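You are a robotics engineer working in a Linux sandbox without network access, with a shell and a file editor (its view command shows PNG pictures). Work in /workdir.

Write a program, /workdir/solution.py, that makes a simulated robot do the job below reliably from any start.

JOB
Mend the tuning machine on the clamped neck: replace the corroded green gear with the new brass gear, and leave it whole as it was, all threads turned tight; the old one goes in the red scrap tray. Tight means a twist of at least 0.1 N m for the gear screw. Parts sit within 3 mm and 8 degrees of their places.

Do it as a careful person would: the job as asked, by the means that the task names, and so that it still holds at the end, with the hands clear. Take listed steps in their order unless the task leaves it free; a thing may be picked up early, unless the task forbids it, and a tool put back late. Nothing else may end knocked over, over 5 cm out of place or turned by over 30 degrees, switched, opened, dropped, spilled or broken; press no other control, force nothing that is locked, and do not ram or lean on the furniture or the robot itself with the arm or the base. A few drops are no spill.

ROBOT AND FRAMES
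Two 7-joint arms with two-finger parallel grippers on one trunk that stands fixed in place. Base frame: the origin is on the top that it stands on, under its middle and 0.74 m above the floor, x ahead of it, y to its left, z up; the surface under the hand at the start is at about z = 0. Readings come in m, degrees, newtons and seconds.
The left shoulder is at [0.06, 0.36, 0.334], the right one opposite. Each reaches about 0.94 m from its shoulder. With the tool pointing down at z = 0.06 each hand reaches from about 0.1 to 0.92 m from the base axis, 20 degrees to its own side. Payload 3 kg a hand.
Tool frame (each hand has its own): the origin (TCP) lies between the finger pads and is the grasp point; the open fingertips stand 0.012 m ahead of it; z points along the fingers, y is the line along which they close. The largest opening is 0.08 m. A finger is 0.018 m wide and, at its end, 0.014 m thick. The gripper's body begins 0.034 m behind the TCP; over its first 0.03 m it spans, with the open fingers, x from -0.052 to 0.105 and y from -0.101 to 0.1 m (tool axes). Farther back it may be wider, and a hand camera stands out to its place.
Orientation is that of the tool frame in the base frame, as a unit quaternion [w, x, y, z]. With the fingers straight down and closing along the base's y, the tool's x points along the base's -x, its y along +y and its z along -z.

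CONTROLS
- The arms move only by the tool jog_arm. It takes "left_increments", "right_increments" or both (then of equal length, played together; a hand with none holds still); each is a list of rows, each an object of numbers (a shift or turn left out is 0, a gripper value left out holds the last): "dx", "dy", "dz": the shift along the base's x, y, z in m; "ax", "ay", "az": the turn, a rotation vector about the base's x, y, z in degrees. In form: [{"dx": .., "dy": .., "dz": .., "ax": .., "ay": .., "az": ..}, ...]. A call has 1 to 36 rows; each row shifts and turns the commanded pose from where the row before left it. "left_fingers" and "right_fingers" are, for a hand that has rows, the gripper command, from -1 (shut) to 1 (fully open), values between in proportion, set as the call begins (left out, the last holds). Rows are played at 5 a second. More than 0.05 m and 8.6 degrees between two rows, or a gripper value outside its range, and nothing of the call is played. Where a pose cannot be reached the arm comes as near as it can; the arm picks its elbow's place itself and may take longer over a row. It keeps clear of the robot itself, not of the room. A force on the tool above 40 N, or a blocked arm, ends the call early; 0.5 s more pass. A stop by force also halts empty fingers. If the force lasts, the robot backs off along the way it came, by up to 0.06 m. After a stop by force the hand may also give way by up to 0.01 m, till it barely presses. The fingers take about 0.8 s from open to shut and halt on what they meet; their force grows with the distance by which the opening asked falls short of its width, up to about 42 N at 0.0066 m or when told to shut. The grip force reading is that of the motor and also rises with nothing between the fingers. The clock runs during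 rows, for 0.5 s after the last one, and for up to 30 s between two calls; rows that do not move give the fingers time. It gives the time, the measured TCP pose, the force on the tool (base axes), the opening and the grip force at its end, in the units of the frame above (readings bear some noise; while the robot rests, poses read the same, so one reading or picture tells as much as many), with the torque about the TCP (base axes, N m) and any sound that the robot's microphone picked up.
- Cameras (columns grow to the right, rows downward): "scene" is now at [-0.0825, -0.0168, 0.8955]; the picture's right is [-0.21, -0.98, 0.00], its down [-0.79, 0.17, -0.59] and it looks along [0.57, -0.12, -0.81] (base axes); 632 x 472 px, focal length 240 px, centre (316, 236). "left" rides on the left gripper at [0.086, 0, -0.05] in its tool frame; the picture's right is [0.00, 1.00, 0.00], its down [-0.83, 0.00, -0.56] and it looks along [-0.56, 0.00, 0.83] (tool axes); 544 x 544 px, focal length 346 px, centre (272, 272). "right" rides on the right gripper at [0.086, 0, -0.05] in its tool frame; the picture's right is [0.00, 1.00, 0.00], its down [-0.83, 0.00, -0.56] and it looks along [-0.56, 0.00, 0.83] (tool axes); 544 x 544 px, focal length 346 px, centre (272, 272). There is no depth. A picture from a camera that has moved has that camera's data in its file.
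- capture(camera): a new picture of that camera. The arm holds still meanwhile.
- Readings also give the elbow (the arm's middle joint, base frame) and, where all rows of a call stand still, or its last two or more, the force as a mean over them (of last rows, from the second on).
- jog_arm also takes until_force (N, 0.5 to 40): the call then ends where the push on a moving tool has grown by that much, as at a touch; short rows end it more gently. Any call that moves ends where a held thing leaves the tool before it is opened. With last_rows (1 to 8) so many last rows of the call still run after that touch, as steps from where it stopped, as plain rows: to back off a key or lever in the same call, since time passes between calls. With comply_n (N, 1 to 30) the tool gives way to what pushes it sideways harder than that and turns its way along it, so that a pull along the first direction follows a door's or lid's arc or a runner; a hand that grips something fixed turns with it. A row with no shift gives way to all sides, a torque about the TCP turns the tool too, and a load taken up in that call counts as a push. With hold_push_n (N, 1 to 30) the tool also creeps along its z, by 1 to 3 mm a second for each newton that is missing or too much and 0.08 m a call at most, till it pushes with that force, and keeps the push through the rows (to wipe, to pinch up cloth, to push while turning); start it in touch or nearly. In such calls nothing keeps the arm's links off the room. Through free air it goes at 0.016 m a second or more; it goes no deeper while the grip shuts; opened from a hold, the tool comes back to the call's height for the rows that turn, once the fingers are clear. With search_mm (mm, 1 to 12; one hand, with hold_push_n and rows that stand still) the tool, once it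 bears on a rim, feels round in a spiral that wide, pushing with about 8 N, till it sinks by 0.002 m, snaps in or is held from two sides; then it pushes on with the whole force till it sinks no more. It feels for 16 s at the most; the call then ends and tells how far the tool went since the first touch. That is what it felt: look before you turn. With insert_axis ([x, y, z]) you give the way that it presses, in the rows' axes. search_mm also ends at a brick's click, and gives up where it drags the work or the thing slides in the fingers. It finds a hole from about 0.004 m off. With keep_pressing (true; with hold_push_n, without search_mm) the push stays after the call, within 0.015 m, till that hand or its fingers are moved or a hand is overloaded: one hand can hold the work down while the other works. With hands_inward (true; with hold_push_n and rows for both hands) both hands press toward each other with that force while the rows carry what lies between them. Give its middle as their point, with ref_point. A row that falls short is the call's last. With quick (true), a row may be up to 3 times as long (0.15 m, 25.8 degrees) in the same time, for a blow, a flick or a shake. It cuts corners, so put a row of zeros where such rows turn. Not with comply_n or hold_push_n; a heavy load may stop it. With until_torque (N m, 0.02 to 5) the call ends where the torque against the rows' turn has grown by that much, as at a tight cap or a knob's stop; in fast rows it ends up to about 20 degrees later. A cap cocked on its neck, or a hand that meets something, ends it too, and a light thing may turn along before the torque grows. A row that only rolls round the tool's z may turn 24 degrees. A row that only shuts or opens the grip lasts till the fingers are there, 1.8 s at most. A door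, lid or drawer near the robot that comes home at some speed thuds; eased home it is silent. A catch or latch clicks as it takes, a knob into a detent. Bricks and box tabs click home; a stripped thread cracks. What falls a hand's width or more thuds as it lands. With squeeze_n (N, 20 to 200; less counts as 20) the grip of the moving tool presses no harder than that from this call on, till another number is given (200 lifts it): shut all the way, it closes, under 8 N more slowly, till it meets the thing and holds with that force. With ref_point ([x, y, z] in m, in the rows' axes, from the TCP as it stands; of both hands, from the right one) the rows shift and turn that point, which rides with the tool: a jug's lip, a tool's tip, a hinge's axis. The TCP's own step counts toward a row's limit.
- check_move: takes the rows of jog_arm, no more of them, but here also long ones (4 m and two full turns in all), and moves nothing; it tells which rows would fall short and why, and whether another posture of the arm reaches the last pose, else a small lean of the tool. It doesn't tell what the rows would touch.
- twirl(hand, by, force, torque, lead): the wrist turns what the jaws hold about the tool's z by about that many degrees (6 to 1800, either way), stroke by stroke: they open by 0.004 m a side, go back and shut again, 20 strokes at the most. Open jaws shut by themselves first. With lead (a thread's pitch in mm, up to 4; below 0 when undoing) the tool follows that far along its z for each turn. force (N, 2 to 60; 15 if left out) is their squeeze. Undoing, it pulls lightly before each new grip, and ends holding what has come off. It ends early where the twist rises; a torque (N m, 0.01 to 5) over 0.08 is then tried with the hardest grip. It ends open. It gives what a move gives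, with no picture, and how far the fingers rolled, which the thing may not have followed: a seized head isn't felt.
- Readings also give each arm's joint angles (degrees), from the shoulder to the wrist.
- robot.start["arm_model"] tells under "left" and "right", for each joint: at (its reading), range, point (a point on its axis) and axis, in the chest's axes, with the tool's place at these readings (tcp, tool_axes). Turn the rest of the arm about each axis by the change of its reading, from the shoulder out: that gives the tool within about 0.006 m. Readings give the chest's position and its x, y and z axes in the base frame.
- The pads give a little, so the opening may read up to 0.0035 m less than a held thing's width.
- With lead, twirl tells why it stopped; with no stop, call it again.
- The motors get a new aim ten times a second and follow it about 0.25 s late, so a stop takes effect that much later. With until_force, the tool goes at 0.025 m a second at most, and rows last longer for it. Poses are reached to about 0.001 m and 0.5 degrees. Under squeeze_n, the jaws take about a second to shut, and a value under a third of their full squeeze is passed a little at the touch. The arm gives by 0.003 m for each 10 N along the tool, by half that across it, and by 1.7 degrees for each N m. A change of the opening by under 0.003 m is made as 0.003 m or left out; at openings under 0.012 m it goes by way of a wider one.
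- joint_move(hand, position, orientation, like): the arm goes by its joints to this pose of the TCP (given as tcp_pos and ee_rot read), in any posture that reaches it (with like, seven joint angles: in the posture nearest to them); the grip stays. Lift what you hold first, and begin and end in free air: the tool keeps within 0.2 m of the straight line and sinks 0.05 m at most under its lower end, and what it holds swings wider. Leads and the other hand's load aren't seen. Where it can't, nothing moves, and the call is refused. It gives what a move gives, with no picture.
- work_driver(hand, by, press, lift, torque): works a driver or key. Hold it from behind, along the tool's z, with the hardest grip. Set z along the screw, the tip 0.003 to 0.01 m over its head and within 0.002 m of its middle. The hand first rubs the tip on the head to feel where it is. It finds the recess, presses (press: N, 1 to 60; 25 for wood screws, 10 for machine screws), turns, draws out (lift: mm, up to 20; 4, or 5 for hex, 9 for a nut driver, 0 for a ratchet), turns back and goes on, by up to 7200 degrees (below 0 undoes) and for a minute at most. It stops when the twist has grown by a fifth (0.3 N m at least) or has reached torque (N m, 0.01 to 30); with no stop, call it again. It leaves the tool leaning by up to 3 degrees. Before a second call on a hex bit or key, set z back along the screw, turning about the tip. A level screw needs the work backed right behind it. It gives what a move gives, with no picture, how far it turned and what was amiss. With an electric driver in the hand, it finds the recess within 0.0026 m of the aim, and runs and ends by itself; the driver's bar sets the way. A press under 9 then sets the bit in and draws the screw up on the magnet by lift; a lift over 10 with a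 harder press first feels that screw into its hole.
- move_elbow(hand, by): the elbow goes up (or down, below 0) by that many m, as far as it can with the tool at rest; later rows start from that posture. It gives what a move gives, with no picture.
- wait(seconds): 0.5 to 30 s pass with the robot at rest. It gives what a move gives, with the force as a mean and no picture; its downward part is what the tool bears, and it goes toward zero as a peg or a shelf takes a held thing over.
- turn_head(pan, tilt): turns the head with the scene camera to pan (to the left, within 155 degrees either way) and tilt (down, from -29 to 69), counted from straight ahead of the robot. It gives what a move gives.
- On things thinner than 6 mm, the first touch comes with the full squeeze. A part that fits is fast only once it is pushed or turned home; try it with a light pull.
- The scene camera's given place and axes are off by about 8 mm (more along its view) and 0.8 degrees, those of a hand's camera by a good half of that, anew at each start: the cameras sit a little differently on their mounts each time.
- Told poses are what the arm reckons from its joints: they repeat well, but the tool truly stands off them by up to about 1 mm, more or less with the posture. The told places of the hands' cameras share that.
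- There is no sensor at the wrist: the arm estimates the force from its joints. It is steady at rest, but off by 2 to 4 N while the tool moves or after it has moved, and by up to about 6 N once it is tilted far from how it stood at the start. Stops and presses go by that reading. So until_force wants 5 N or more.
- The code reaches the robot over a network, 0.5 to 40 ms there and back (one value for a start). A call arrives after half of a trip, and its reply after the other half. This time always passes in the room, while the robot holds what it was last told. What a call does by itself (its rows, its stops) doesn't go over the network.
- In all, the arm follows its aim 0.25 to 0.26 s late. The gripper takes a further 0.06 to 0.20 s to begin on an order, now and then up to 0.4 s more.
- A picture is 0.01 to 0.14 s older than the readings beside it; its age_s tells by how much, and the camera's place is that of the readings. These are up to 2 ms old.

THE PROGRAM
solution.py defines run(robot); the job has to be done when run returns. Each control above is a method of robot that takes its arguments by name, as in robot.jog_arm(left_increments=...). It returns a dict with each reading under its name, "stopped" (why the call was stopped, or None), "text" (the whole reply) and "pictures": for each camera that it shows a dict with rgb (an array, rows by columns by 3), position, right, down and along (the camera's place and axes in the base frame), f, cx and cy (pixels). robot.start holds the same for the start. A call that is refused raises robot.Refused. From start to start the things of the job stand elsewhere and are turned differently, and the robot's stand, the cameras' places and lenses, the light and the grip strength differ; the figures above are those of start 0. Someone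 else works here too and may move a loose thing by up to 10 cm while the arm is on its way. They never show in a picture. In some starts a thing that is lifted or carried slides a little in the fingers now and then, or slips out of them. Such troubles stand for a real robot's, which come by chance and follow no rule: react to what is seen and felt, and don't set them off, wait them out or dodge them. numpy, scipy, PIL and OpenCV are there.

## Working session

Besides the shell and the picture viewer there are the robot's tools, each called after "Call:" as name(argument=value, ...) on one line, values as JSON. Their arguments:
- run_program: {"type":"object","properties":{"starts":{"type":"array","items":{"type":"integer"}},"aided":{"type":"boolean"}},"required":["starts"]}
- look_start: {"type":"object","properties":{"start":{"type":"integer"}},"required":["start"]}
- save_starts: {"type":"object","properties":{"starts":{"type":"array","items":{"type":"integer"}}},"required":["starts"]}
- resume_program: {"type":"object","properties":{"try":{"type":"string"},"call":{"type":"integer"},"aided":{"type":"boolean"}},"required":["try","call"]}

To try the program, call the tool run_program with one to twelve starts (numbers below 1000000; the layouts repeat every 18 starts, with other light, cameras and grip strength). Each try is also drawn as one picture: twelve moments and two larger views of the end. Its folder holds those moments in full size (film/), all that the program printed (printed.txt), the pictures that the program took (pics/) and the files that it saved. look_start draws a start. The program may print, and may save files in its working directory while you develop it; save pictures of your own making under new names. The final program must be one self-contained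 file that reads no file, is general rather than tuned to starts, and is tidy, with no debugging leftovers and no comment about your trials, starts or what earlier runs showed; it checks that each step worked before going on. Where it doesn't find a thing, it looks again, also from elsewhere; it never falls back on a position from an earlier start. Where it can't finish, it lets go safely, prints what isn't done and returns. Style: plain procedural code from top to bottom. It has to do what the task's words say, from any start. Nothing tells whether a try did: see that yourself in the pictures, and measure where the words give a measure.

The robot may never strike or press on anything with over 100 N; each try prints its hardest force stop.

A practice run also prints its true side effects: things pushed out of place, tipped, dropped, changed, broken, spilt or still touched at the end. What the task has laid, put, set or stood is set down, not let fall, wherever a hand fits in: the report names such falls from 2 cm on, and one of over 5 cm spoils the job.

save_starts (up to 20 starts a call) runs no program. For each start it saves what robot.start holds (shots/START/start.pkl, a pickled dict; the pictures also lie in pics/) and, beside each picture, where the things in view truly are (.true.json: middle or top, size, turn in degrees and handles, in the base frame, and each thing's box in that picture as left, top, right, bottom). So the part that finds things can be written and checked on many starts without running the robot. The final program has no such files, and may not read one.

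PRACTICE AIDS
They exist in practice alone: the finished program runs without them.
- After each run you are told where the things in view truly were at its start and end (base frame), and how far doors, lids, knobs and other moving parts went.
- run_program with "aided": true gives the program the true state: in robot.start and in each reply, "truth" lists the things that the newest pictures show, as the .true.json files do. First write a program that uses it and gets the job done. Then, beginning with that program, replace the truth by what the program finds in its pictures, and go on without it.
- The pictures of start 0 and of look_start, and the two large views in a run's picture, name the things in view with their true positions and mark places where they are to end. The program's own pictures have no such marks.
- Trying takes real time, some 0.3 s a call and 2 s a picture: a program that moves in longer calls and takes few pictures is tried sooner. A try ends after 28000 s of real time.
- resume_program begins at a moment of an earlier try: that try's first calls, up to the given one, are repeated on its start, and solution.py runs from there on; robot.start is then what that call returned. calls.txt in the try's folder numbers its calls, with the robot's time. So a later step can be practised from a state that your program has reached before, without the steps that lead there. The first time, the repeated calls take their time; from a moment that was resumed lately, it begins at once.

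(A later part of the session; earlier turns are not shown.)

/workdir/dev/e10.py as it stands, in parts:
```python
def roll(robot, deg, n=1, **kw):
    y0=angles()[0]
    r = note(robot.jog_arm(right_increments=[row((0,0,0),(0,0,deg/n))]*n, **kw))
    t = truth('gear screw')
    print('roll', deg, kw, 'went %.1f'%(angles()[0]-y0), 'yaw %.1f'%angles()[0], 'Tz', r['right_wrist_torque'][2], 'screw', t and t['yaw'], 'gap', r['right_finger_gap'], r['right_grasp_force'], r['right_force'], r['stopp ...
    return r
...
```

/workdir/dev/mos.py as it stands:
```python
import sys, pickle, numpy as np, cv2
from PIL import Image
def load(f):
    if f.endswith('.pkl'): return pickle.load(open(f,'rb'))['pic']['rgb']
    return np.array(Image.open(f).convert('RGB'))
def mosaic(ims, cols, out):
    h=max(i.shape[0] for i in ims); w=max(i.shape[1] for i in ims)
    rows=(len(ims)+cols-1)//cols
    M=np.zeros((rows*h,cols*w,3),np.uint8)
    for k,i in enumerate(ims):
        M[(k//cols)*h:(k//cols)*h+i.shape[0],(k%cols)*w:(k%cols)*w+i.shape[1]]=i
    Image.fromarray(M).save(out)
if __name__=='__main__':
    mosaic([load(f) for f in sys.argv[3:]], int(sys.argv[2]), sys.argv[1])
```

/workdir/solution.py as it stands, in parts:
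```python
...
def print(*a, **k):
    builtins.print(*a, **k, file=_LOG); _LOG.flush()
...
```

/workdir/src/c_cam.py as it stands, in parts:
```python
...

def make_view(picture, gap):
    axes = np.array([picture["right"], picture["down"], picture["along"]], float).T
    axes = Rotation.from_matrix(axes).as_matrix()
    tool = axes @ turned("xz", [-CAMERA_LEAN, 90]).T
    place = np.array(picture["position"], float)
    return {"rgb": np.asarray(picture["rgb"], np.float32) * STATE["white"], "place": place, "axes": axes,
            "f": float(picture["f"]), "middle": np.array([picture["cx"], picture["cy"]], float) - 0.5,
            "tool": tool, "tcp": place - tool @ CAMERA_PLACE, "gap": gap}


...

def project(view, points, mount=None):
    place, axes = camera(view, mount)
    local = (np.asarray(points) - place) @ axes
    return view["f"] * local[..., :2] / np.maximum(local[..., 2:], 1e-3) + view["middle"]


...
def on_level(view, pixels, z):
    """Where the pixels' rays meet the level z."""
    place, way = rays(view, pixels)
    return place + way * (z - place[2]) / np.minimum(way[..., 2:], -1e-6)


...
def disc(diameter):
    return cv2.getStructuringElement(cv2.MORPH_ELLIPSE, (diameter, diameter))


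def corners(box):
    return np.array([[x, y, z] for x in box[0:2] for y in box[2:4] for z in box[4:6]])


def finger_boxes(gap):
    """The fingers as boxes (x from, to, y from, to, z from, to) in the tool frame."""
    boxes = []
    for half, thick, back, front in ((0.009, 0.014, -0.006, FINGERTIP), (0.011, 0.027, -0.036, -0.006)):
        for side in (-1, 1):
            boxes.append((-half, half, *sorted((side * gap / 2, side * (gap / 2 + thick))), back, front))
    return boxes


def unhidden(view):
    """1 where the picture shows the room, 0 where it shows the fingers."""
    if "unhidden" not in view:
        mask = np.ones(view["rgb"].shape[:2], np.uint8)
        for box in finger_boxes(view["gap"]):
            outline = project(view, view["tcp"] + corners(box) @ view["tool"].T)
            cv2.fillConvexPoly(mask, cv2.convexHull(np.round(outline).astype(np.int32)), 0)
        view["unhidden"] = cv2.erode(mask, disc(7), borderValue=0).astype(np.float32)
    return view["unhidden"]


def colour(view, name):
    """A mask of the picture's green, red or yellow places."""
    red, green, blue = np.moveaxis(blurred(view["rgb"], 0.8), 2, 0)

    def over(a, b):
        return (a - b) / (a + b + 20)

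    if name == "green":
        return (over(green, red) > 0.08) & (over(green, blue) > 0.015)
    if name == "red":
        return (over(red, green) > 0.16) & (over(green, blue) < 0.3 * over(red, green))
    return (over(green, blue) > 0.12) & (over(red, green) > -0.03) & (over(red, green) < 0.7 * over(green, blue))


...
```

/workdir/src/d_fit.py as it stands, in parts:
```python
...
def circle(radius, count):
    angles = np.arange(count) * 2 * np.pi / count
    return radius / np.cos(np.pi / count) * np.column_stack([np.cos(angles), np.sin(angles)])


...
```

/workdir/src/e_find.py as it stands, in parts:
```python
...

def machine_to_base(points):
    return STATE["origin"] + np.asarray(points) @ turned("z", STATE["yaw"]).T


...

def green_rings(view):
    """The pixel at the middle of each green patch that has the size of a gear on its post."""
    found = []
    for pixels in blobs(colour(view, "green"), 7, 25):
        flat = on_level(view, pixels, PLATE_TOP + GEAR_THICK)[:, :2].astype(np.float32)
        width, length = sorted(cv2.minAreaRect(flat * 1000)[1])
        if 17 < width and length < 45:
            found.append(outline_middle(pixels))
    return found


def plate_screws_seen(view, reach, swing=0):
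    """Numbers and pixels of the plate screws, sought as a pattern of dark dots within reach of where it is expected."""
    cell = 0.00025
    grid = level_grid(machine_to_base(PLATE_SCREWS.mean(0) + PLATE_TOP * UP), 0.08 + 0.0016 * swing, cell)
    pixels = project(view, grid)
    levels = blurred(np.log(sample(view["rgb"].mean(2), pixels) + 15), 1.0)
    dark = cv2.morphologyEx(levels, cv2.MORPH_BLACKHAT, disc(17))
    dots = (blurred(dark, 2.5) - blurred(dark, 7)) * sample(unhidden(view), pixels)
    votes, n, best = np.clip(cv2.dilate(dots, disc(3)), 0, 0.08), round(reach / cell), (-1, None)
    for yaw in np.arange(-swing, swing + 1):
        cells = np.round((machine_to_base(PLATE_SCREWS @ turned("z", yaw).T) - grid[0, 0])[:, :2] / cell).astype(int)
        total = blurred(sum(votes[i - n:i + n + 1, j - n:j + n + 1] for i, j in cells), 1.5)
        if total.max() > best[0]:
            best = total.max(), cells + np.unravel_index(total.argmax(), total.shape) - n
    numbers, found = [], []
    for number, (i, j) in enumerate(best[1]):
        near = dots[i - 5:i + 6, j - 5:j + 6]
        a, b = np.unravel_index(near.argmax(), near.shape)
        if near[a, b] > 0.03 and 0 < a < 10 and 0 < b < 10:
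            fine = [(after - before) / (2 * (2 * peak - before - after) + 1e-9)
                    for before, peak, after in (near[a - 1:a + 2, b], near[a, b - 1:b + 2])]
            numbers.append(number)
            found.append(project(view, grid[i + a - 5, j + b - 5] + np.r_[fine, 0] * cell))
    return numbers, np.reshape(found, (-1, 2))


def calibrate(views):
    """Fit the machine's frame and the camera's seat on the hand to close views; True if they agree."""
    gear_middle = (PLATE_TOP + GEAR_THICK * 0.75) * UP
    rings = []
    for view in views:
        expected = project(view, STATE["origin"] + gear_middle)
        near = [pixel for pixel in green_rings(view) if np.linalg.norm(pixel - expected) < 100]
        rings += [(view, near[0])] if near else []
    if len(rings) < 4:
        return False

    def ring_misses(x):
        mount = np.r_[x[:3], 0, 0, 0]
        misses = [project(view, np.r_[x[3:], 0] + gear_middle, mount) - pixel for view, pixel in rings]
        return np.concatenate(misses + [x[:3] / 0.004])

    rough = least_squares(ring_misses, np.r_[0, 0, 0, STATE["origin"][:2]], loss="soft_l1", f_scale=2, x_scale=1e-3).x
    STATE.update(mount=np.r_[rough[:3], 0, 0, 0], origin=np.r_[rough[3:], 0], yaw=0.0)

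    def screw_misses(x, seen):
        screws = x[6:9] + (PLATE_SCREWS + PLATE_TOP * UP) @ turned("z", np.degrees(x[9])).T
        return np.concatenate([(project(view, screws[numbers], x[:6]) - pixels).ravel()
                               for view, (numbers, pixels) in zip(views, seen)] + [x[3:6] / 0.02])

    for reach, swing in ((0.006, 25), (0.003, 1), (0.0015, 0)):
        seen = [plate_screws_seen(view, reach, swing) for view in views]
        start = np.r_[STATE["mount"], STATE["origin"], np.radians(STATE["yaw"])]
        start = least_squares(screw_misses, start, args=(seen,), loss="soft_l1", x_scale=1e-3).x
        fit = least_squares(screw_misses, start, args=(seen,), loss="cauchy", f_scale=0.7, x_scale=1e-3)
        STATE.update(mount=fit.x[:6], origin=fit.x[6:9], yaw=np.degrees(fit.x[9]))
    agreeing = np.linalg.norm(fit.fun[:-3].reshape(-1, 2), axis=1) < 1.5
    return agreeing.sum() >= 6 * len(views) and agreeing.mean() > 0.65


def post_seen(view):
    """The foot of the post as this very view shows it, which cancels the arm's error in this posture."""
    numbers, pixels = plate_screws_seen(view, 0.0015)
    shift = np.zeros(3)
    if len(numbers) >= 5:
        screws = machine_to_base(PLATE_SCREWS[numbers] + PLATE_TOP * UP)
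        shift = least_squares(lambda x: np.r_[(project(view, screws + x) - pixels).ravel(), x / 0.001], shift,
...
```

View /tmp/m1.png

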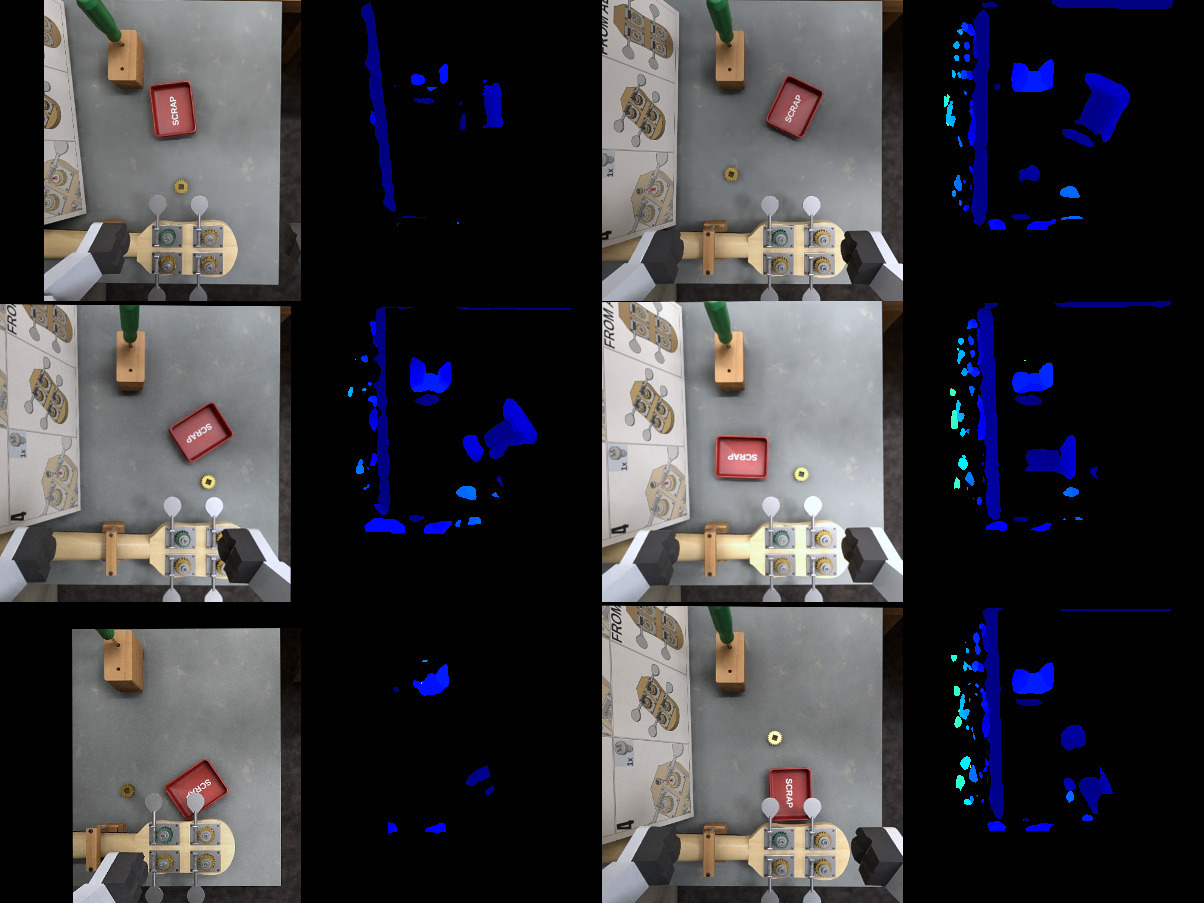

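```bash
cd /workdir; git init -q 2>/dev/null; cat > src/a_head.py <<'E'
"""Replace the corroded green gear of a tuning machine with the new brass one.

The right hand does the work and its camera does the looking. Lengths are in
metres and angles in degrees. Places are in the room's frame, which is the base
frame as the calibrated camera sees it. A part's pose is a pair (place, axes);
the hand's is a place, a yaw and a tilt about the line along which it closes.
The machine's frame has its origin on the table under the green gear's post,
with y along the neck toward the head's end.
"""
import cv2
import numpy as np
from scipy.optimize import least_squares
from scipy.spatial.transform import Rotation

UP = np.array([0.0, 0.0, 1.0])
NONE = np.zeros(3)

# The hand, in its tool frame. A box is (x from, to, y from, to, z from, to).
FINGERTIP = 0.012
CAMERA_PLACE = np.array([0.086, 0.0, -0.05])
CAMERA_LEAN = 34.25  # with the tool tilted by this much the camera looks straight down
YAW_RANGE = (-55, 195)  # well inside the wrist's limits
HAND_BOXES = [(-0.027, 0.027, -0.105, 0.105, -0.05, -0.032), (-0.034, 0.034, -0.105, 0.105, -0.115, -0.045),
              (-0.054, -0.028, -0.018, 0.018, -0.086, -0.043), (0.03, 0.112, -0.02, 0.02, -0.092, -0.043),
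              (-0.047, 0.047, -0.047, 0.047, -0.25, -0.11)]
SAFE_HEIGHT = 0.35  # the hand clears everything on the table from here up

# The parts' sizes.
GEAR_RADIUS, GEAR_ROOT, GEAR_HOLE, GEAR_THICK, GEAR_TEETH = 0.014, 0.012, 0.011, 0.008, 20
WASHER_RADIUS, WASHER_THICK = 0.009, 0.004
HEAD_RADIUS, HEAD_THICK, SHANK_RADIUS, SHANK_LENGTH = 0.0055, 0.004, 0.003, 0.009
THREAD_DEGREES = 1500  # from the thread's mouth to the seat
TRAY_FLOOR, TRAY_RIM = 0.004, 0.022

# The headstock, in the machine's frame: its four posts, and the small screws that hold their plates.
PLATE_TOP = 0.062
GEAR_TOP = PLATE_TOP + GEAR_THICK
WASHER_TOP = GEAR_TOP + WASHER_THICK
HEAD_TOP = WASHER_TOP + HEAD_THICK
POSTS = np.array([[x, y, 0.0] for x in (0, 0.046) for y in (0, 0.070)])
PLATE_SCREWS = np.array([post + [x, y, 0.0629] for post in POSTS for x in (-0.015, 0.015) for y in (-0.0261, 0.0187)])

HAND = {}  # the right hand's latest readings
ROOM = {}  # what has been measured of the room and of the camera


class Unfinished(Exception):
    """The job cannot be carried on."""


def unit(v):
    return np.asarray(v, float) / np.linalg.norm(v)


def turned(axis, degrees):
    return Rotation.from_euler(axis, degrees, degrees=True).as_matrix()


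def wrapped(angle, period):
    return (angle + period / 2) % period - period / 2


def at_height(place, z):
    return np.array([place[0], place[1], z])


def flat_distance(a, b):
    return np.linalg.norm((np.asarray(a) - b)[..., :2], axis=-1)


def heading(axes):
    return np.degrees(np.arctan2(axes[1, 0], axes[0, 0]))


def lean(axes):
    """The angle between a part's own axis and the upright."""
    return np.degrees(np.arccos(np.clip(axes[2, 2], -1, 1)))


def machine_to_room(points):
    return ROOM["origin"] + np.asarray(points) @ turned("z", ROOM["heading"]).T


def room_to_machine(points):
    return (np.asarray(points) - ROOM["origin"]) @ turned("z", ROOM["heading"])

E
cat > src/b_move.py <<'E'

# -------------------------------------------------------------- moving the hand

def hand_axes(yaw, tilt):
    return turned("yz", [tilt, yaw]) @ np.diag([-1.0, 1.0, -1.0])


def note(reply):
    """Keep a reply's readings; True if its call ran to the end."""
    axes = Rotation.from_quat(np.roll(reply["right_ee_rot"], -1)).as_matrix()
    middle = np.mean(YAW_RANGE)
    yaw = middle + wrapped(np.degrees(np.arctan2(-axes[0, 1], axes[1, 1])) - middle, 360)
    back = -turned("z", -yaw) @ axes[:, 2]
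    HAND.update(place=np.array(reply["right_tcp_pos"]) + ROOM["offset"], axes=axes, yaw=yaw,
                tilt=np.degrees(np.arctan2(back[0], back[2])), gap=reply["right_finger_gap"],
                twist=reply["right_wrist_torque"][2], stopped=reply.get("stopped"))
    return not HAND["stopped"]


def row(shift=NONE, turn=NONE):
    return dict(zip(("dx", "dy", "dz", "ax", "ay", "az"), map(float, np.r_[shift, turn])))


def jog(robot, rows, **options):
    return all(note(robot.jog_arm(right_increments=rows[k:k + 36], **options)) for k in range(0, len(rows), 36))


def grip(robot, gap):
    jog(robot, [row()] * 2, right_fingers=float(np.clip(gap / 0.04 - 1, -1, 1)))


def poses_between(start, goal, step):
    """Hand poses on the straight way from one to another, the first left out."""
    count = max(1, np.linalg.norm(goal[0] - start[0]) / step, np.hypot(goal[1] - start[1], goal[2] - start[2]) / 7.5)
    return [tuple(a + (b - a) * part for a, b in zip(start, goal))
            for part in np.linspace(0, 1, int(np.ceil(count)) + 1)[1:]]


def hand_pose():
    return HAND["place"], HAND["yaw"], HAND["tilt"]


def rows_through(poses):
    rows, place, axes = [], HAND["place"], HAND["axes"]
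    for goal, yaw, tilt in poses:
        rows.append(row(goal - place, Rotation.from_matrix(hand_axes(yaw, tilt) @ axes.T).as_rotvec(degrees=True)))
        place, axes = goal, hand_axes(yaw, tilt)
    return rows


def move(robot, pose, step=0.025, **options):
    """Go straight to a pose; True if the hand got there."""
    return (jog(robot, rows_through(poses_between(hand_pose(), pose, step)), **options)
            and np.linalg.norm(HAND["place"] - pose[0]) < 0.008)


def slide(robot, shift, step=0.025, **options):
    """Shift the hand without turning it; True if nothing stopped it."""
    count = max(1, int(np.ceil(np.linalg.norm(shift) / step)))
    return jog(robot, [row(np.asarray(shift) / count)] * count, **options)


def in_reach(robot, pose):
    poses = poses_between(hand_pose(), pose, 0.05)
    reply = robot.check_move(right_increments=rows_through(poses[::-1][::1 + len(poses) // 30][::-1]))
    return not any("fall short" in key for key in reply)


def park_left_hand(robot):
    """Up, and out to its own side."""
    place = np.array(robot.start["left_tcp_pos"])
    for goal in (at_height(place, max(place[2], SAFE_HEIGHT)), np.array([0.45, 0.38, SAFE_HEIGHT])):
        count = 1 + int(np.linalg.norm(goal - place) / 0.04)
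        note(robot.jog_arm(left_increments=[row((goal - place) / count)] * count))
        place = goal

E
python - <<'E'
import re
s=open('/workdir/src/c_cam.py').read()
a=s.index('def make_view'); b=s.index('def project')
s=s[:a]+'''def make_view(picture):
    axes = Rotation.from_matrix(np.array([picture["right"], picture["down"], picture["along"]], float).T).as_matrix()
    return {"rgb": np.asarray(picture["rgb"], np.float32) * ROOM["white"], "place": np.array(picture["position"], float),
            "axes": axes, "f": float(picture["f"]), "middle": np.array([picture["cx"], picture["cy"]], float) - 0.5,
            "tool": axes @ turned("xz", [-CAMERA_LEAN, 90]).T, "gap": HAND["gap"], "reading": HAND["place"] - ROOM["offset"]}


def take_view(robot):
    note(robot.wait(seconds=0.5))
    return make_view(robot.capture(camera="right")["pictures"]["right"])


def camera(view, mount=None):
    """Place and axes of a view, corrected by the mount: the camera's shift and turn on the hand, and the arm's sag."""
    mount = ROOM["mount"] if mount is None else mount
    return (view["place"] + view["axes"] @ mount[:3] + mount[6] * UP,
            view["axes"] @ Rotation.from_rotvec(mount[3:6]).as_matrix())


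def tool_place(view):
    """Where the hand was in this view; steadier than its reading."""
    return view["place"] + ROOM["mount"][6] * UP - view["tool"] @ CAMERA_PLACE


'''+s[b:]
s=s.replace('''    """The fingers as boxes (x from, to, y from, to, z from, to) in the tool frame."""\n''','')
a=s.index('def unhidden'); b=s.index('def colour')
s=s[:a]+'''def unhidden(view):
    """1 where the picture shows the room, 0 where it shows the fingers."""
    mask = np.ones(view["rgb"].shape[:2], np.uint8)
    for box in finger_boxes(view["gap"]):
        outline = project(view, tool_place(view) + corners(box) @ view["tool"].T)
        cv2.fillConvexPoly(mask, cv2.convexHull(np.round(outline).astype(np.int32)), 0)
    return cv2.erode(mask, disc(5), borderValue=0).astype(np.float32)


'''+s[b:]
open('/workdir/src/c_cam.py','w').write(s)
s=open('/workdir/src/e_find.py').read()
a=s.index('def machine_to_base'); b=s.index('def green_rings')
s=s[:a]+s[b:]
s=s.replace('machine_to_base','machine_to_room').replace('STATE','ROOM').replace('PLATE_TOP + GEAR_THICK)','GEAR_TOP)')
s=s.replace('PLATE_SCREWS.mean(0) + PLATE_TOP * UP','PLATE_SCREWS.mean(0)')
a=s.index('def calibrate')
s=s[:a]+'''def calibrate(views):
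    """Fit the machine's frame and the camera's mount to close views; True if they agree."""
    ring_middle = (GEAR_TOP - GEAR_THICK / 4) * UP
    rings = []
    for view in views:
        expected = project(view, ROOM["origin"] + ring_middle)
        near = [pixel for pixel in green_rings(view) if np.linalg.norm(pixel - expected) < 100]
        rings += [(view, near[0])] if near else []
    if len(rings) < 4:
        return False

    def ring_misses(x):
        mount = np.r_[x[:3], NONE, 0]
        misses = [project(view, np.r_[x[3:], 0] + ring_middle, mount) - pixel for view, pixel in rings]
        return np.concatenate(misses + [x[:3] / 0.004])

    rough = least_squares(ring_misses, np.r_[NONE, ROOM["origin"][:2]], loss="soft_l1", f_scale=2, x_scale=1e-3).x
    ROOM.update(mount=np.r_[rough[:3], NONE, 0], origin=np.r_[rough[3:], 0], heading=0.0)

    def screw_misses(x, seen):
        screws = np.r_[x[7:9], 0] + PLATE_SCREWS @ turned("z", np.degrees(x[9])).T
        return np.concatenate([(project(view, screws[numbers], x[:7]) - pixels).ravel()
                               for view, (numbers, pixels) in zip(views, seen)] + [x[3:6] / 0.02])

    for reach, swing in ((0.006, 25), (0.003, 1), (0.0015, 0)):
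        seen = [plate_screws_seen(view, reach, swing) for view in views]
        start = np.r_[ROOM["mount"], ROOM["origin"][:2], np.radians(ROOM["heading"])]
        start = least_squares(screw_misses, start, args=(seen,), loss="soft_l1", x_scale=1e-3).x
        fit = least_squares(screw_misses, start, args=(seen,), loss="cauchy", f_scale=0.7, x_scale=1e-3)
        ROOM.update(mount=fit.x[:7], origin=np.r_[fit.x[7:9], 0], heading=np.degrees(fit.x[9]))
    ROOM["offset"] = np.mean([tool_place(view) - view["reading"] for view in views], 0)
    agreeing = np.linalg.norm(fit.fun[:-3].reshape(-1, 2), axis=1) < 1.5
    return agreeing.sum() >= 6 * len(views) and agreeing.mean() > 0.65


def post_seen(view):
    """The post's place on the table as this very view shows it, which cancels the arm's error in this posture."""
    numbers, pixels = plate_screws_seen(view, 0.0015)
    if len(numbers) < 4:
        return ROOM["origin"]
    screws = machine_to_room(PLATE_SCREWS[numbers])
    return ROOM["origin"] + least_squares(lambda x: np.r_[(project(view, screws + x) - pixels).ravel(), x / 0.001],
                                          NONE, loss="cauchy", f_scale=0.7, x_scale=1e-3).x

'''
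open('/workdir/src/e_find.py','w').write(s)
E
cat > dev/off.py <<'E'
import sys,glob,pickle,json,time,os
sys.path.insert(0,'/workdir/dev')
from mos import load, mosaic
import numpy as np
np.set_printoptions(precision=4, suppress=True, linewidth=170)
for _f in sorted(glob.glob('/workdir/src/*.py')): exec(compile(open(_f).read(),_f,'exec'))
def reset(): ROOM.clear(); ROOM.update(mount=np.zeros(7),white=np.ones(3,np.float32),offset=np.zeros(3),obstacles={},parts={})
reset()
def V(f):
    d=pickle.load(open(f,'rb')); HAND.update(gap=d.get('gap') or 0.08,place=np.array(d['pose'][0])+ROOM['offset']); v=make_view(d['pic']); v['truth']=d.get('truth'); return v
def R(run,name='room'):
    reset(); ROOM.update(pickle.load(open(f'/workdir/runs/{run}/{name}.pkl','rb')))
def W(run,k): return V(f'/workdir/runs/{run}/v{k:03d}.pkl')
def T(v,name):
    for t in v['truth'] or []:
        if name in t['name']: return t
STARTS=(0,3,6,8,9,11,12,13,15,16,2,10)
def overlay(v,items,centre,half=50,zoom=4,gain=1.3):
    q=np.round(project(v,centre)).astype(int); pad=np.pad(np.clip(v['rgb']*gain,0,255).astype(np.uint8),((300,300),(300,300),(0,0)))
    q=np.clip(q,-200,700)
    im=cv2.resize(pad[300+q[1]-half:300+q[1]+half,300+q[0]-half:300+q[0]+half],None,fx=zoom,fy=zoom,interpolation=cv2.INTER_CUBIC)
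    for (shape,pose),col in zip(items,[(255,0,0),(0,255,255),(255,0,255),(0,0,255)]):
        P=pose[0]+shape[:,:3]@pose[1].T; s=camera(v)[0]-P; a=(s*(shape[:,6:9]@pose[1].T)).sum(1)>0; b=(s*(shape[:,9:12]@pose[1].T)).sum(1)>0
        for p in project(v,P[np.where(shape[:,12]>0,a!=b,a|b)]): cv2.circle(im,tuple(np.round((p-q+half+0.5)*zoom-0.5).astype(int).tolist()),1,col,-1)
    return im
E
cat > dev/wrap.py <<'E'

# ---- development wrapper
import pickle, builtins, time, traceback
np.set_printoptions(precision=4, suppress=True, linewidth=200)
_LOG = open('log.txt', 'w'); _D = {'n': 0, 'depth': 0, 'truth': {}, 'clock': 0, 'calls': 0}
def log(*a):
    builtins.print('%4d %6.1f' % (_D['calls'], _D['clock']), '  ' * _D['depth'], *a, file=_LOG); _LOG.flush()
def mm(p):
    p = np.asarray(p, float)
    return '(' + ' '.join('%.1f' % x for x in (p - ROOM.get('origin', 0)) * 1e3) + ')'
def fmt(x):
    if isinstance(x, np.ndarray):
        if x.shape == (3,): return mm(x)
        if x.shape == (3, 3): return 'h%.1f l%.1f' % (heading(x), lean(x))
        return 'arr%s' % (x.shape,)
    if isinstance(x, (tuple, list)): return '[' + ', '.join(fmt(y) for y in x[:6]) + ']'
    if isinstance(x, dict): return 'v%s' % x.get('n', '?')
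    if isinstance(x, (float, np.floating)): return '%.4g' % x
    if isinstance(x, (str, bool, int, type(None), np.bool_, np.integer)): return str(x)
    return ''
class Spy:
    def __init__(self, robot): self._r = robot; self.start = robot.start; self.Refused = robot.Refused
    def __getattr__(self, name):
        f = getattr(self._r, name)
        def call(**k):
            r = f(**k); _D['calls'] += 1
            _D['clock'] = r.get('clock', _D['clock']); _D['last'] = r
            for t in r.get('truth') or []: _D['truth'][t['name']] = t
            if r.get('stopped'): log('STOP', r['stopped'][:150], mm(np.array(r['right_tcp_pos']) + ROOM['offset']), r['right_force'], r['right_finger_gap'])
            if name == 'capture':
                _D['n'] += 1
                pickle.dump(dict(pic=r['pictures'][k['camera']], pose=(HAND['place'] - ROOM['offset'], HAND['axes']), gap=HAND['gap'], truth=r.get('truth')), open('v%03d.pkl' % _D['n'], 'wb'))
            return r
        return call
def trace(name, enter=False):
    f = globals().get(name)
    if f is None: return
    def g(*a, **k):
        args = ' '.join(fmt(x) for x in a)
        if enter: log('>', name, args)
        _D['depth'] += 1
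        try: r = f(*a, **k)
        finally: _D['depth'] -= 1
        log('<' if enter else '=', name, '' if enter else args, '->', fmt(r))
        return r
    globals()[name] = g
_make_view = make_view
def make_view(p):
    v = _make_view(p); v['n'] = _D['n']; return v
def save_room(name='room'): pickle.dump(ROOM, open(name + '.pkl', 'wb'))
def tell(*names):
    for n, t in _D['truth'].items():
        if any(x in n for x in names): log('   TRUE', n, mm(t['centre']), t['yaw'], t['tilt'])
E
cat > dev/build.sh <<'E'
#!/bin/bash
# build.sh            -> final program ; build.sh dev/x.py -> sources + wrapper + x
cd /workdir
if [ -z "$1" ]; then cat src/*.py > solution.py; else cat src/*.py dev/wrap.py "$@" > solution.py; fi
python -c "import ast;ast.parse(open('/workdir/solution.py').read())" && wc -l solution.py
E
chmod +x dev/build.sh
cat > dev/f1.py <<'E'
def look_pose(target, distance, yaw, tilt):
    axes = hand_axes(yaw, tilt)
    return target - axes @ (CAMERA_PLACE + distance * turned("y", -CAMERA_LEAN)[:, 2]), yaw, tilt
def run(robot):
    robot = Spy(robot)
    ROOM.update(mount=np.zeros(7), white=np.ones(3, np.float32), offset=NONE)
    note(robot.start); park_left_hand(robot)
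    move(robot, (at_height(HAND['place'], SAFE_HEIGHT), HAND['yaw'], HAND['tilt']))
    move(robot, look_pose(np.array([0.5, -0.14, 0]), 0.44, 0, CAMERA_LEAN), 0.04); v = take_view(robot)
    m = np.median(v['rgb'][60:360, 150:400].reshape(-1, 3), 0); ROOM['white'] = (m.mean() / m).astype(np.float32); v['rgb'] *= ROOM['white']
    G = max((on_level(v, p, GEAR_TOP) for p in green_rings(v)), key=lambda p: p[0]); ROOM['origin'] = at_height(G, 0); ROOM['heading'] = 0
    for c in ((-0.06, -0.10), (-0.26, -0.10)):
        for d in ((0, 0), (0, -0.04), (-0.04, 0)):
            move(robot, look_pose(ROOM['origin'] + np.r_[np.add(c, d), 0], 0.46, 0, CAMERA_LEAN), 0.04); take_view(robot)
    vs = []
    top = ROOM['origin'] + GEAR_TOP * UP
    move(robot, look_pose(top, 0.37, 0, CAMERA_LEAN), 0.04)
    for yaw, tilt, h in ((0, CAMERA_LEAN, 0.15), (-30, 0, 0.115), (20, 0, 0.16), (60, 0, 0.115), (90, CAMERA_LEAN, 0.15), (110, 0, 0.115), (150, 0, 0.16), (185, 0, 0.115)):
        log(move(robot, look_pose(top, h, yaw, tilt) if tilt else (at_height(top, h), yaw, 0))); vs.append(take_view(robot))
    log(calibrate(vs), ROOM['mount'], ROOM['offset'], ROOM['heading']); save_room()
    move(robot, (at_height(top, 0.115), 90, 0)); grip(robot, 0)
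    for k in range(3):
        move(robot, (at_height(top, 0.096), 90, 0)); slide(robot, -0.012 * UP, 0.0005, until_force=5); log(mm(HAND['place'])); v = take_view(robot); log(mm(HAND['place']), mm(tool_place(v)), mm(post_seen(v)), _D['last'].keys() if k == 0 else '')
    slide(robot, 0.04 * UP); grip(robot, 0.08)
    B = np.array(_D['truth']['new brass gear']['centre'])
    move(robot, look_pose(ROOM['origin'] + [-0.14, 0, 0], 0.3, 0, CAMERA_LEAN)); take_view(robot)
    for d in (-0.025, 0.025):
        move(robot, look_pose(B + [0, d, 0], 0.21, 0, CAMERA_LEAN)); take_view(robot)
    log(in_reach(robot, (top + [0, 0, 0.1], 0, 0)), _D['last']['text'][:200]); log(in_reach(robot, (top + [0.5, 0, 0.1], 0, 0)), list(_D['last'].keys()))
E
dev/build.sh dev/f1.py
```

```text
559 solution.py
```

Call:
run_program(starts=[0,1,5,6,9,13,14,17], aided=true)

```text
start 0: the program ran to its end; ended at 84 s after 76 calls; force stops 0; side effects: none; picture: runs/018_start0/film.png
truly, at the start (base frame, m): new brass gear middle [0.551, -0.192, 0.004], turned -3.0 degrees; thick gear washer middle [0.629, -0.205, 0.072], turned 180.0 degrees; gear screw middle [0.629, -0.205, 0.071], turned -180.0 degrees; corroded green gear middle [0.629, -0.205, 0.066], turned 180.0 degrees; tray top [0.401, -0.208, 0.004], turned -172.0 degrees; green cross screwdriver middle [0.294, -0.296, 0.082], turned -180.0 degrees; leaflet middle [0.409, -0.5, 0.133], turned -173.0 degrees; red scrap tray middle [0.401, -0.208, 0.011], turned -172.0 degrees
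truly, at the end (base frame, m): new brass gear middle [0.551, -0.192, 0.004], turned -3.0 degrees; thick gear washer middle [0.629, -0.205, 0.072], turned 180.0 degrees; gear screw middle [0.629, -0.205, 0.071], turned -180.0 degrees; corroded green gear middle [0.629, -0.205, 0.066], turned 180.0 degrees; tray top [0.401, -0.208, 0.004], turned -172.0 degrees; red scrap tray middle [0.401, -0.208, 0.011], turned -172.0 degrees; green cross screwdriver middle [0.294, -0.296, 0.082], turned -180.0 degrees; leaflet middle [0.409, -0.5, 0.133], turned -173.0 degrees

start 1: the program ran to its end; ended at 80 s after 76 calls; force stops 0; side effects: none; picture: runs/018_start1/film.png
truly, at the start (base frame, m): new brass gear middle [0.37, -0.052, 0.004], turned 5.0 degrees; thick gear washer middle [0.629, -0.105, 0.072], turned 180.0 degrees; gear screw middle [0.629, -0.105, 0.071], turned 180.0 degrees; corroded green gear middle [0.629, -0.105, 0.066], turned 180.0 degrees; tray top [0.453, -0.189, 0.004], turned -41.0 degrees; leaflet middle [0.396, -0.396, 0.133], turned 177.0 degrees; green cross screwdriver middle [0.294, -0.196, 0.082], turned 180.0 degrees; red scrap tray middle [0.453, -0.189, 0.011], turned -41.0 degrees
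truly, at the end (base frame, m): new brass gear middle [0.37, -0.052, 0.004], turned 5.0 degrees; thick gear washer middle [0.629, -0.105, 0.072], turned 180.0 degrees; gear screw middle [0.629, -0.105, 0.071], turned 180.0 degrees; corroded green gear middle [0.629, -0.105, 0.066], turned 180.0 degrees; tray top [0.453, -0.189, 0.004], turned -41.0 degrees; red scrap tray middle [0.453, -0.189, 0.011], turned -41.0 degrees; green cross screwdriver middle [0.294, -0.196, 0.082], turned 180.0 degrees; leaflet middle [0.396, -0.396, 0.133], turned 177.0 degrees

start 5: the program ran to its end; ended at 82 s after 76 calls; force stops 0; side effects: none; picture: runs/018_start5/film.png
truly, at the start (base frame, m): new brass gear middle [0.46, -0.129, 0.004], turned -46.0 degrees; thick gear washer middle [0.629, -0.105, 0.072], turned 180.0 degrees; gear screw middle [0.629, -0.105, 0.071], turned -180.0 degrees; corroded green gear middle [0.629, -0.105, 0.066], turned 180.0 degrees; tray top [0.498, -0.03, 0.004], turned -4.0 degrees; leaflet middle [0.394, -0.39, 0.133], turned 175.0 degrees; green cross screwdriver middle [0.294, -0.196, 0.082], turned -180.0 degrees; red scrap tray middle [0.498, -0.03, 0.011], turned -4.0 degrees
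truly, at the end (base frame, m): new brass gear middle [0.46, -0.129, 0.004], turned -46.0 degrees; thick gear washer middle [0.629, -0.105, 0.072], turned 180.0 degrees; gear screw middle [0.629, -0.105, 0.071], turned -180.0 degrees; corroded green gear middle [0.629, -0.105, 0.066], turned 180.0 degrees; tray top [0.498, -0.03, 0.004], turned -4.0 degrees; red scrap tray middle [0.498, -0.03, 0.011], turned -4.0 degrees; green cross screwdriver middle [0.294, -0.196, 0.082], turned -180.0 degrees; leaflet middle [0.394, -0.39, 0.133], turned 175.0 degrees

start 6: the program ran to its end; ended at 83 s after 76 calls; force stops 0; side effects: none; picture: runs/018_start6/film.png
truly, at the start (base frame, m): new brass gear middle [0.505, -0.35, 0.004], turned -76.0 degrees; thick gear washer middle [0.579, -0.255, 0.072], turned 180.0 degrees; gear screw middle [0.579, -0.255, 0.071], turned -180.0 degrees; corroded green gear middle [0.579, -0.255, 0.066], turned 180.0 degrees; tray top [0.502, -0.21, 0.004], turned -56.0 degrees; leaflet middle [0.349, -0.589, 0.133], turned 174.0 degrees; green cross screwdriver middle [0.244, -0.346, 0.082], turned -180.0 degrees; red scrap tray middle [0.502, -0.21, 0.011], turned -56.0 degrees
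truly, at the end (base frame, m): new brass gear middle [0.505, -0.35, 0.004], turned -76.0 degrees; thick gear washer middle [0.579, -0.255, 0.072], turned 180.0 degrees; corroded green gear middle [0.579, -0.255, 0.066], turned 180.0 degrees; tray top [0.502, -0.21, 0.004], turned -56.0 degrees; red scrap tray middle [0.502, -0.21, 0.011], turned -56.0 degrees; green cross screwdriver middle [0.244, -0.346, 0.082], turned -180.0 degrees; leaflet middle [0.349, -0.589, 0.133], turned 174.0 degrees

start 9: the program crashed; ended at 7 s after 6 calls; force stops 0; side effects: none; picture: runs/018_start9/film.png
truly, at the start (base frame, m): new brass gear middle [0.538, 0.01, 0.004], turned 160.0 degrees; thick gear washer middle [0.629, -0.055, 0.072], turned 180.0 degrees; gear screw middle [0.629, -0.055, 0.071], turned -180.0 degrees; corroded green gear middle [0.629, -0.055, 0.066], turned 180.0 degrees; tray top [0.442, -0.009, 0.004], turned -57.0 degrees; leaflet middle [0.389, -0.344, 0.133], turned -178.0 degrees; green cross screwdriver middle [0.294, -0.146, 0.082], turned -180.0 degrees; red scrap tray middle [0.442, -0.009, 0.011], turned -57.0 degrees
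truly, at the end (base frame, m): new brass gear middle [0.538, 0.01, 0.004], turned 160.0 degrees; thick gear washer middle [0.629, -0.055, 0.072], turned 180.0 degrees; gear screw middle [0.629, -0.055, 0.071], turned -180.0 degrees; corroded green gear middle [0.629, -0.055, 0.066], turned 180.0 degrees; tray top [0.442, -0.009, 0.004], turned -57.0 degrees; green cross screwdriver middle [0.294, -0.146, 0.082], turned -180.0 degrees; leaflet middle [0.389, -0.344, 0.133], turned -178.0 degrees; red scrap tray middle [0.442, -0.009, 0.011], turned -57.0 degrees
Traceback (most recent call last):
  File "solution.py", line 541, in run
    G = max((on_level(v, p, GEAR_TOP) for p in green_rings(v)), key=lambda p: p[0]); ROOM['origin'] = at_height(G, 0); ROOM['heading'] = 0
ValueError: max() iterable argument is empty

start 13: the program ran to its end; ended at 80 s after 76 calls; force stops 0; side effects: none; picture: runs/018_start13/film.png
truly, at the start (base frame, m): new brass gear middle [0.525, -0.06, 0.004], turned -15.0 degrees; thick gear washer middle [0.629, -0.105, 0.072], turned 180.0 degrees; gear screw middle [0.629, -0.105, 0.071], turned -180.0 degrees; corroded green gear middle [0.629, -0.105, 0.066], turned 180.0 degrees; tray top [0.49, -0.176, 0.004], turned -92.0 degrees; leaflet middle [0.404, -0.384, 0.133], turned -178.0 degrees; green cross screwdriver middle [0.294, -0.196, 0.082], turned -180.0 degrees; red scrap tray middle [0.49, -0.176, 0.011], turned -92.0 degrees
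truly, at the end (base frame, m): new brass gear middle [0.525, -0.06, 0.004], turned -15.0 degrees; thick gear washer middle [0.629, -0.105, 0.072], turned 180.0 degrees; gear screw middle [0.629, -0.105, 0.071], turned -180.0 degrees; corroded green gear middle [0.629, -0.105, 0.066], turned 180.0 degrees; tray top [0.49, -0.176, 0.004], turned -92.0 degrees; red scrap tray middle [0.49, -0.176, 0.011], turned -92.0 degrees; green cross screwdriver middle [0.294, -0.196, 0.082], turned -180.0 degrees; leaflet middle [0.404, -0.384, 0.133], turned -178.0 degrees

start 14: the program ran to its end; ended at 81 s after 76 calls; force stops 0; side effects: none; picture: runs/018_start14/film.png
truly, at the start (base frame, m): new brass gear middle [0.473, -0.031, 0.004], turned -173.0 degrees; thick gear washer middle [0.629, -0.105, 0.072], turned 180.0 degrees; gear screw middle [0.629, -0.105, 0.071], turned -180.0 degrees; corroded green gear middle [0.629, -0.105, 0.066], turned 180.0 degrees; tray top [0.362, -0.08, 0.004], turned 180.0 degrees; leaflet middle [0.399, -0.354, 0.133], turned 179.0 degrees; green cross screwdriver middle [0.294, -0.196, 0.082], turned -180.0 degrees; red scrap tray middle [0.362, -0.08, 0.011], turned 180.0 degrees
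truly, at the end (base frame, m): new brass gear middle [0.473, -0.031, 0.004], turned -173.0 degrees; corroded green gear middle [0.629, -0.105, 0.066], turned 180.0 degrees; tray top [0.362, -0.08, 0.004], turned 180.0 degrees; red scrap tray middle [0.362, -0.08, 0.011], turned 180.0 degrees; green cross screwdriver middle [0.294, -0.196, 0.082], turned -180.0 degrees; leaflet middle [0.399, -0.354, 0.133], turned 179.0 degrees

start 17: the program ran to its end; ended at 78 s after 76 calls; force stops 0; side effects: none; picture: runs/018_start17/film.png
truly, at the start (base frame, m): new brass gear middle [0.422, -0.13, 0.004], turned 55.0 degrees; thick gear washer middle [0.629, -0.105, 0.072], turned 180.0 degrees; gear screw middle [0.629, -0.105, 0.071], turned -180.0 degrees; corroded green gear middle [0.629, -0.105, 0.066], turned 180.0 degrees; tray top [0.523, -0.031, 0.004], turned -70.0 degrees; leaflet middle [0.405, -0.405, 0.133], turned 173.0 degrees; red scrap tray middle [0.523, -0.031, 0.011], turned -70.0 degrees; green cross screwdriver middle [0.294, -0.196, 0.082], turned -180.0 degrees
truly, at the end (base frame, m): new brass gear middle [0.422, -0.13, 0.004], turned 55.0 degrees; corroded green gear middle [0.629, -0.105, 0.066], turned 180.0 degrees; tray top [0.523, -0.031, 0.004], turned -70.0 degrees; red scrap tray middle [0.523, -0.031, 0.011], turned -70.0 degrees; green cross screwdriver middle [0.294, -0.196, 0.082], turned -180.0 degrees; leaflet middle [0.405, -0.405, 0.133], turned 173.0 degrees
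```

```bash
cd /workdir; cat runs/018_start0/log.txt | cut -c1-420; for s in 1 5 6 13 14 17; do sed -n '9,15p' runs/018_start$s/log.txt | cut -c1-150; done; cat > /tmp/t4.py <<'E'
exec(open('/workdir/dev/off.py').read())
mosaic([load('runs/018_start9/v001.pkl'),load('runs/018_start14/v002.pkl'),load('runs/018_start14/v005.pkl')],3,'/tmp/m1.png')
E
python /tmp/t4.py
```

```text
  26   28.0  True
  29   31.2  True
  32   34.3  True
  35   37.1  True
  38   40.3  True
  41   43.1  True
  44   46.0  True
  47   48.6  True
  49   49.6  True [ 0.0005 -0.0002 -0.0063 -0.0005  0.0031 -0.0067  0.0026] [ 0.0005 -0.0003  0.0019] 0.17247354365762949
  53   61.0  STOP stopped in row 16 (right hand): the force on the tool changed by as much as was asked; the commanded pose now lies on the row's line, as far along as  (-2.5 -1.3 90.9) [0.1, -0.1, 1.4] 0.0
  53   61.0  (-2.5 -1.3 90.9)
  55   62.0  (-2.4 -1.4 90.9) (-2.4 -1.9 90.8) (-0.2 -0.5 -0.2) dict_keys(['stopped', 'text', 'taken', 'truth', 'pictures'])
  57   66.7  STOP stopped in row 15 (right hand): the force on the tool changed by as much as was asked; the commanded pose now lies on the row's line, as far along as  (-3.2 -1.2 91.0) [-1.2, -0.4, 2.0] 0.0
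  57   66.7  (-3.2 -1.2 91.0)
  59   67.7  (-3.2 -1.2 91.0) (-3.2 -1.4 90.9) (-0.3 -0.1 -0.3) 
  61   71.7  STOP stopped in row 13 (right hand): the force on the tool changed by as much as was asked; the commanded pose now lies on the row's line, as far along as  (-3.2 -1.3 90.9) [0.0, -1.0, 2.6] 0.0
  61   71.7  (-3.2 -1.3 90.9)
  63   72.7  (-3.2 -1.3 90.9) (-3.0 -1.5 90.9) (-0.2 -0.1 -0.2) 
  75   84.3  True every row is in reach
  76   84.3  False ['stopped', 'text', 'right hand would fall short', 'truth', 'pictures']
  49   45.8  True [-0.0035  0.0045  0.0058  0.0001  0.0066 -0.0012  0.0015] [-0.0007  0.0001  0.0006] 0.5727792524228976
  53   56.6  STOP stopped in row 15 (right hand): the force on the tool changed by as much as was asked; the commanded pose now lies on the row's line
  53   56.6  (-4.4 1.8 90.5)
  55   57.7  (-4.3 1.7 90.5) (-4.4 1.6 90.4) (0.0 0.0 0.0) dict_keys(['stopped', 'text', 'taken', 'truth', 'pictures'])
  57   62.2  STOP stopped in row 16 (right hand): the force on the tool changed by as much as was asked; the commanded pose now lies on the row's line
  57   62.2  (-4.0 1.9 90.5)
  59   63.3  (-3.9 1.9 90.5) (-4.0 2.0 90.6) (-0.1 0.3 -0.3) 
  49   47.6  True [ 0.0002 -0.0003 -0.0033  0.0007  0.002   0.0059  0.0025] [-0.0008  0.      0.0015] -0.37169931785235544
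  53   58.5  STOP stopped in row 15 (right hand): the force on the tool changed by as much as was asked; the commanded pose now lies on the row's line
  53   58.5  (-2.8 -4.5 90.9)
  55   59.5  (-2.7 -4.5 90.9) (-2.6 -4.4 91.0) (-0.1 0.3 -0.4) dict_keys(['stopped', 'text', 'taken', 'truth', 'pictures'])
  57   64.0  STOP stopped in row 15 (right hand): the force on the tool changed by as much as was asked; the commanded pose now lies on the row's line
  57   64.0  (-2.9 -4.3 91.2)
  59   65.0  (-2.8 -4.3 91.2) (-2.8 -4.3 91.0) (-0.0 0.3 -0.4) 
  49   48.5  True [ 0.0042  0.0017 -0.0008 -0.0009 -0.0027  0.006   0.0026] [-0.0007 -0.0004  0.0016] -0.266134680151016
  53   59.4  STOP stopped in row 15 (right hand): the force on the tool changed by as much as was asked; the commanded pose now lies on the row's line
  53   59.4  (-3.1 -2.2 91.1)
  55   60.4  (-3.0 -2.2 91.1) (-2.8 -2.4 90.9) (0.0 -0.0 -0.2) dict_keys(['stopped', 'text', 'taken', 'truth', 'pictures'])
  57   64.2  STOP stopped in row 12 (right hand): the force on the tool changed by as much as was asked; the commanded pose now lies on the row's line
  57   64.2  (-1.8 -2.4 91.2)
  59   65.2  (-1.8 -2.5 91.2) (-1.8 -2.6 91.1) (-0.2 0.1 -0.1) 
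  49   46.2  True [ 0.0011  0.0003  0.0022  0.0061 -0.0078  0.001   0.0017] [ 0.0005 -0.0001  0.0011] -0.1173388674817909
  53   57.2  STOP stopped in row 15 (right hand): the force on the tool changed by as much as was asked; the commanded pose now lies on the row's line
  53   57.2  (1.0 -0.8 90.8)
  55   58.2  (1.1 -0.8 90.8) (1.2 -1.1 91.2) (-0.1 0.1 -0.1) dict_keys(['stopped', 'text', 'taken', 'truth', 'pictures'])
  57   62.6  STOP stopped in row 15 (right hand): the force on the tool changed by as much as was asked; the commanded pose now lies on the row's line
  57   62.6  (1.5 -0.6 91.2)
  59   63.6  (1.6 -0.7 91.2) (1.4 -0.9 91.0) (-0.1 0.2 -0.2) 
  49   46.1  True [-0.0004 -0.0014 -0.0086 -0.002  -0.0033 -0.0049  0.0024] [0.0008 0.0003 0.0012] -0.4798452188507097
  53   57.4  STOP stopped in row 15 (right hand): the force on the tool changed by as much as was asked; the commanded pose now lies on the row's line
  53   57.4  (-4.4 -3.4 91.3)
  55   58.4  (-4.3 -3.4 91.3) (-4.2 -3.7 91.2) (0.3 0.4 -0.2) dict_keys(['stopped', 'text', 'taken', 'truth', 'pictures'])
  57   62.7  STOP stopped in row 14 (right hand): the force on the tool changed by as much as was asked; the commanded pose now lies on the row's line
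  57   62.7  (-4.2 -3.4 91.3)
  59   63.7  (-4.1 -3.4 91.3) (-4.0 -3.8 91.3) (0.2 0.2 -0.3) 
  49   44.8  True [ 0.003   0.0006  0.0047  0.0007 -0.0008 -0.0042  0.0013] [-0.0006 -0.0004  0.0006] 0.18028745470750798
  53   54.9  STOP stopped in row 13 (right hand): the force on the tool changed by as much as was asked; the commanded pose now lies on the row's line
  53   54.9  (0.3 -3.6 90.8)
  55   55.9  (0.3 -3.6 90.8) (0.4 -3.6 90.9) (0.1 0.2 -0.1) dict_keys(['stopped', 'text', 'taken', 'truth', 'pictures'])
  57   60.2  STOP stopped in row 15 (right hand): the force on the tool changed by as much as was asked; the commanded pose now lies on the row's line
  57   60.2  (0.2 -4.0 90.9)
  59   61.2  (0.2 -4.0 90.9) (0.1 -4.0 90.9) (-0.0 0.2 -0.1) 
```

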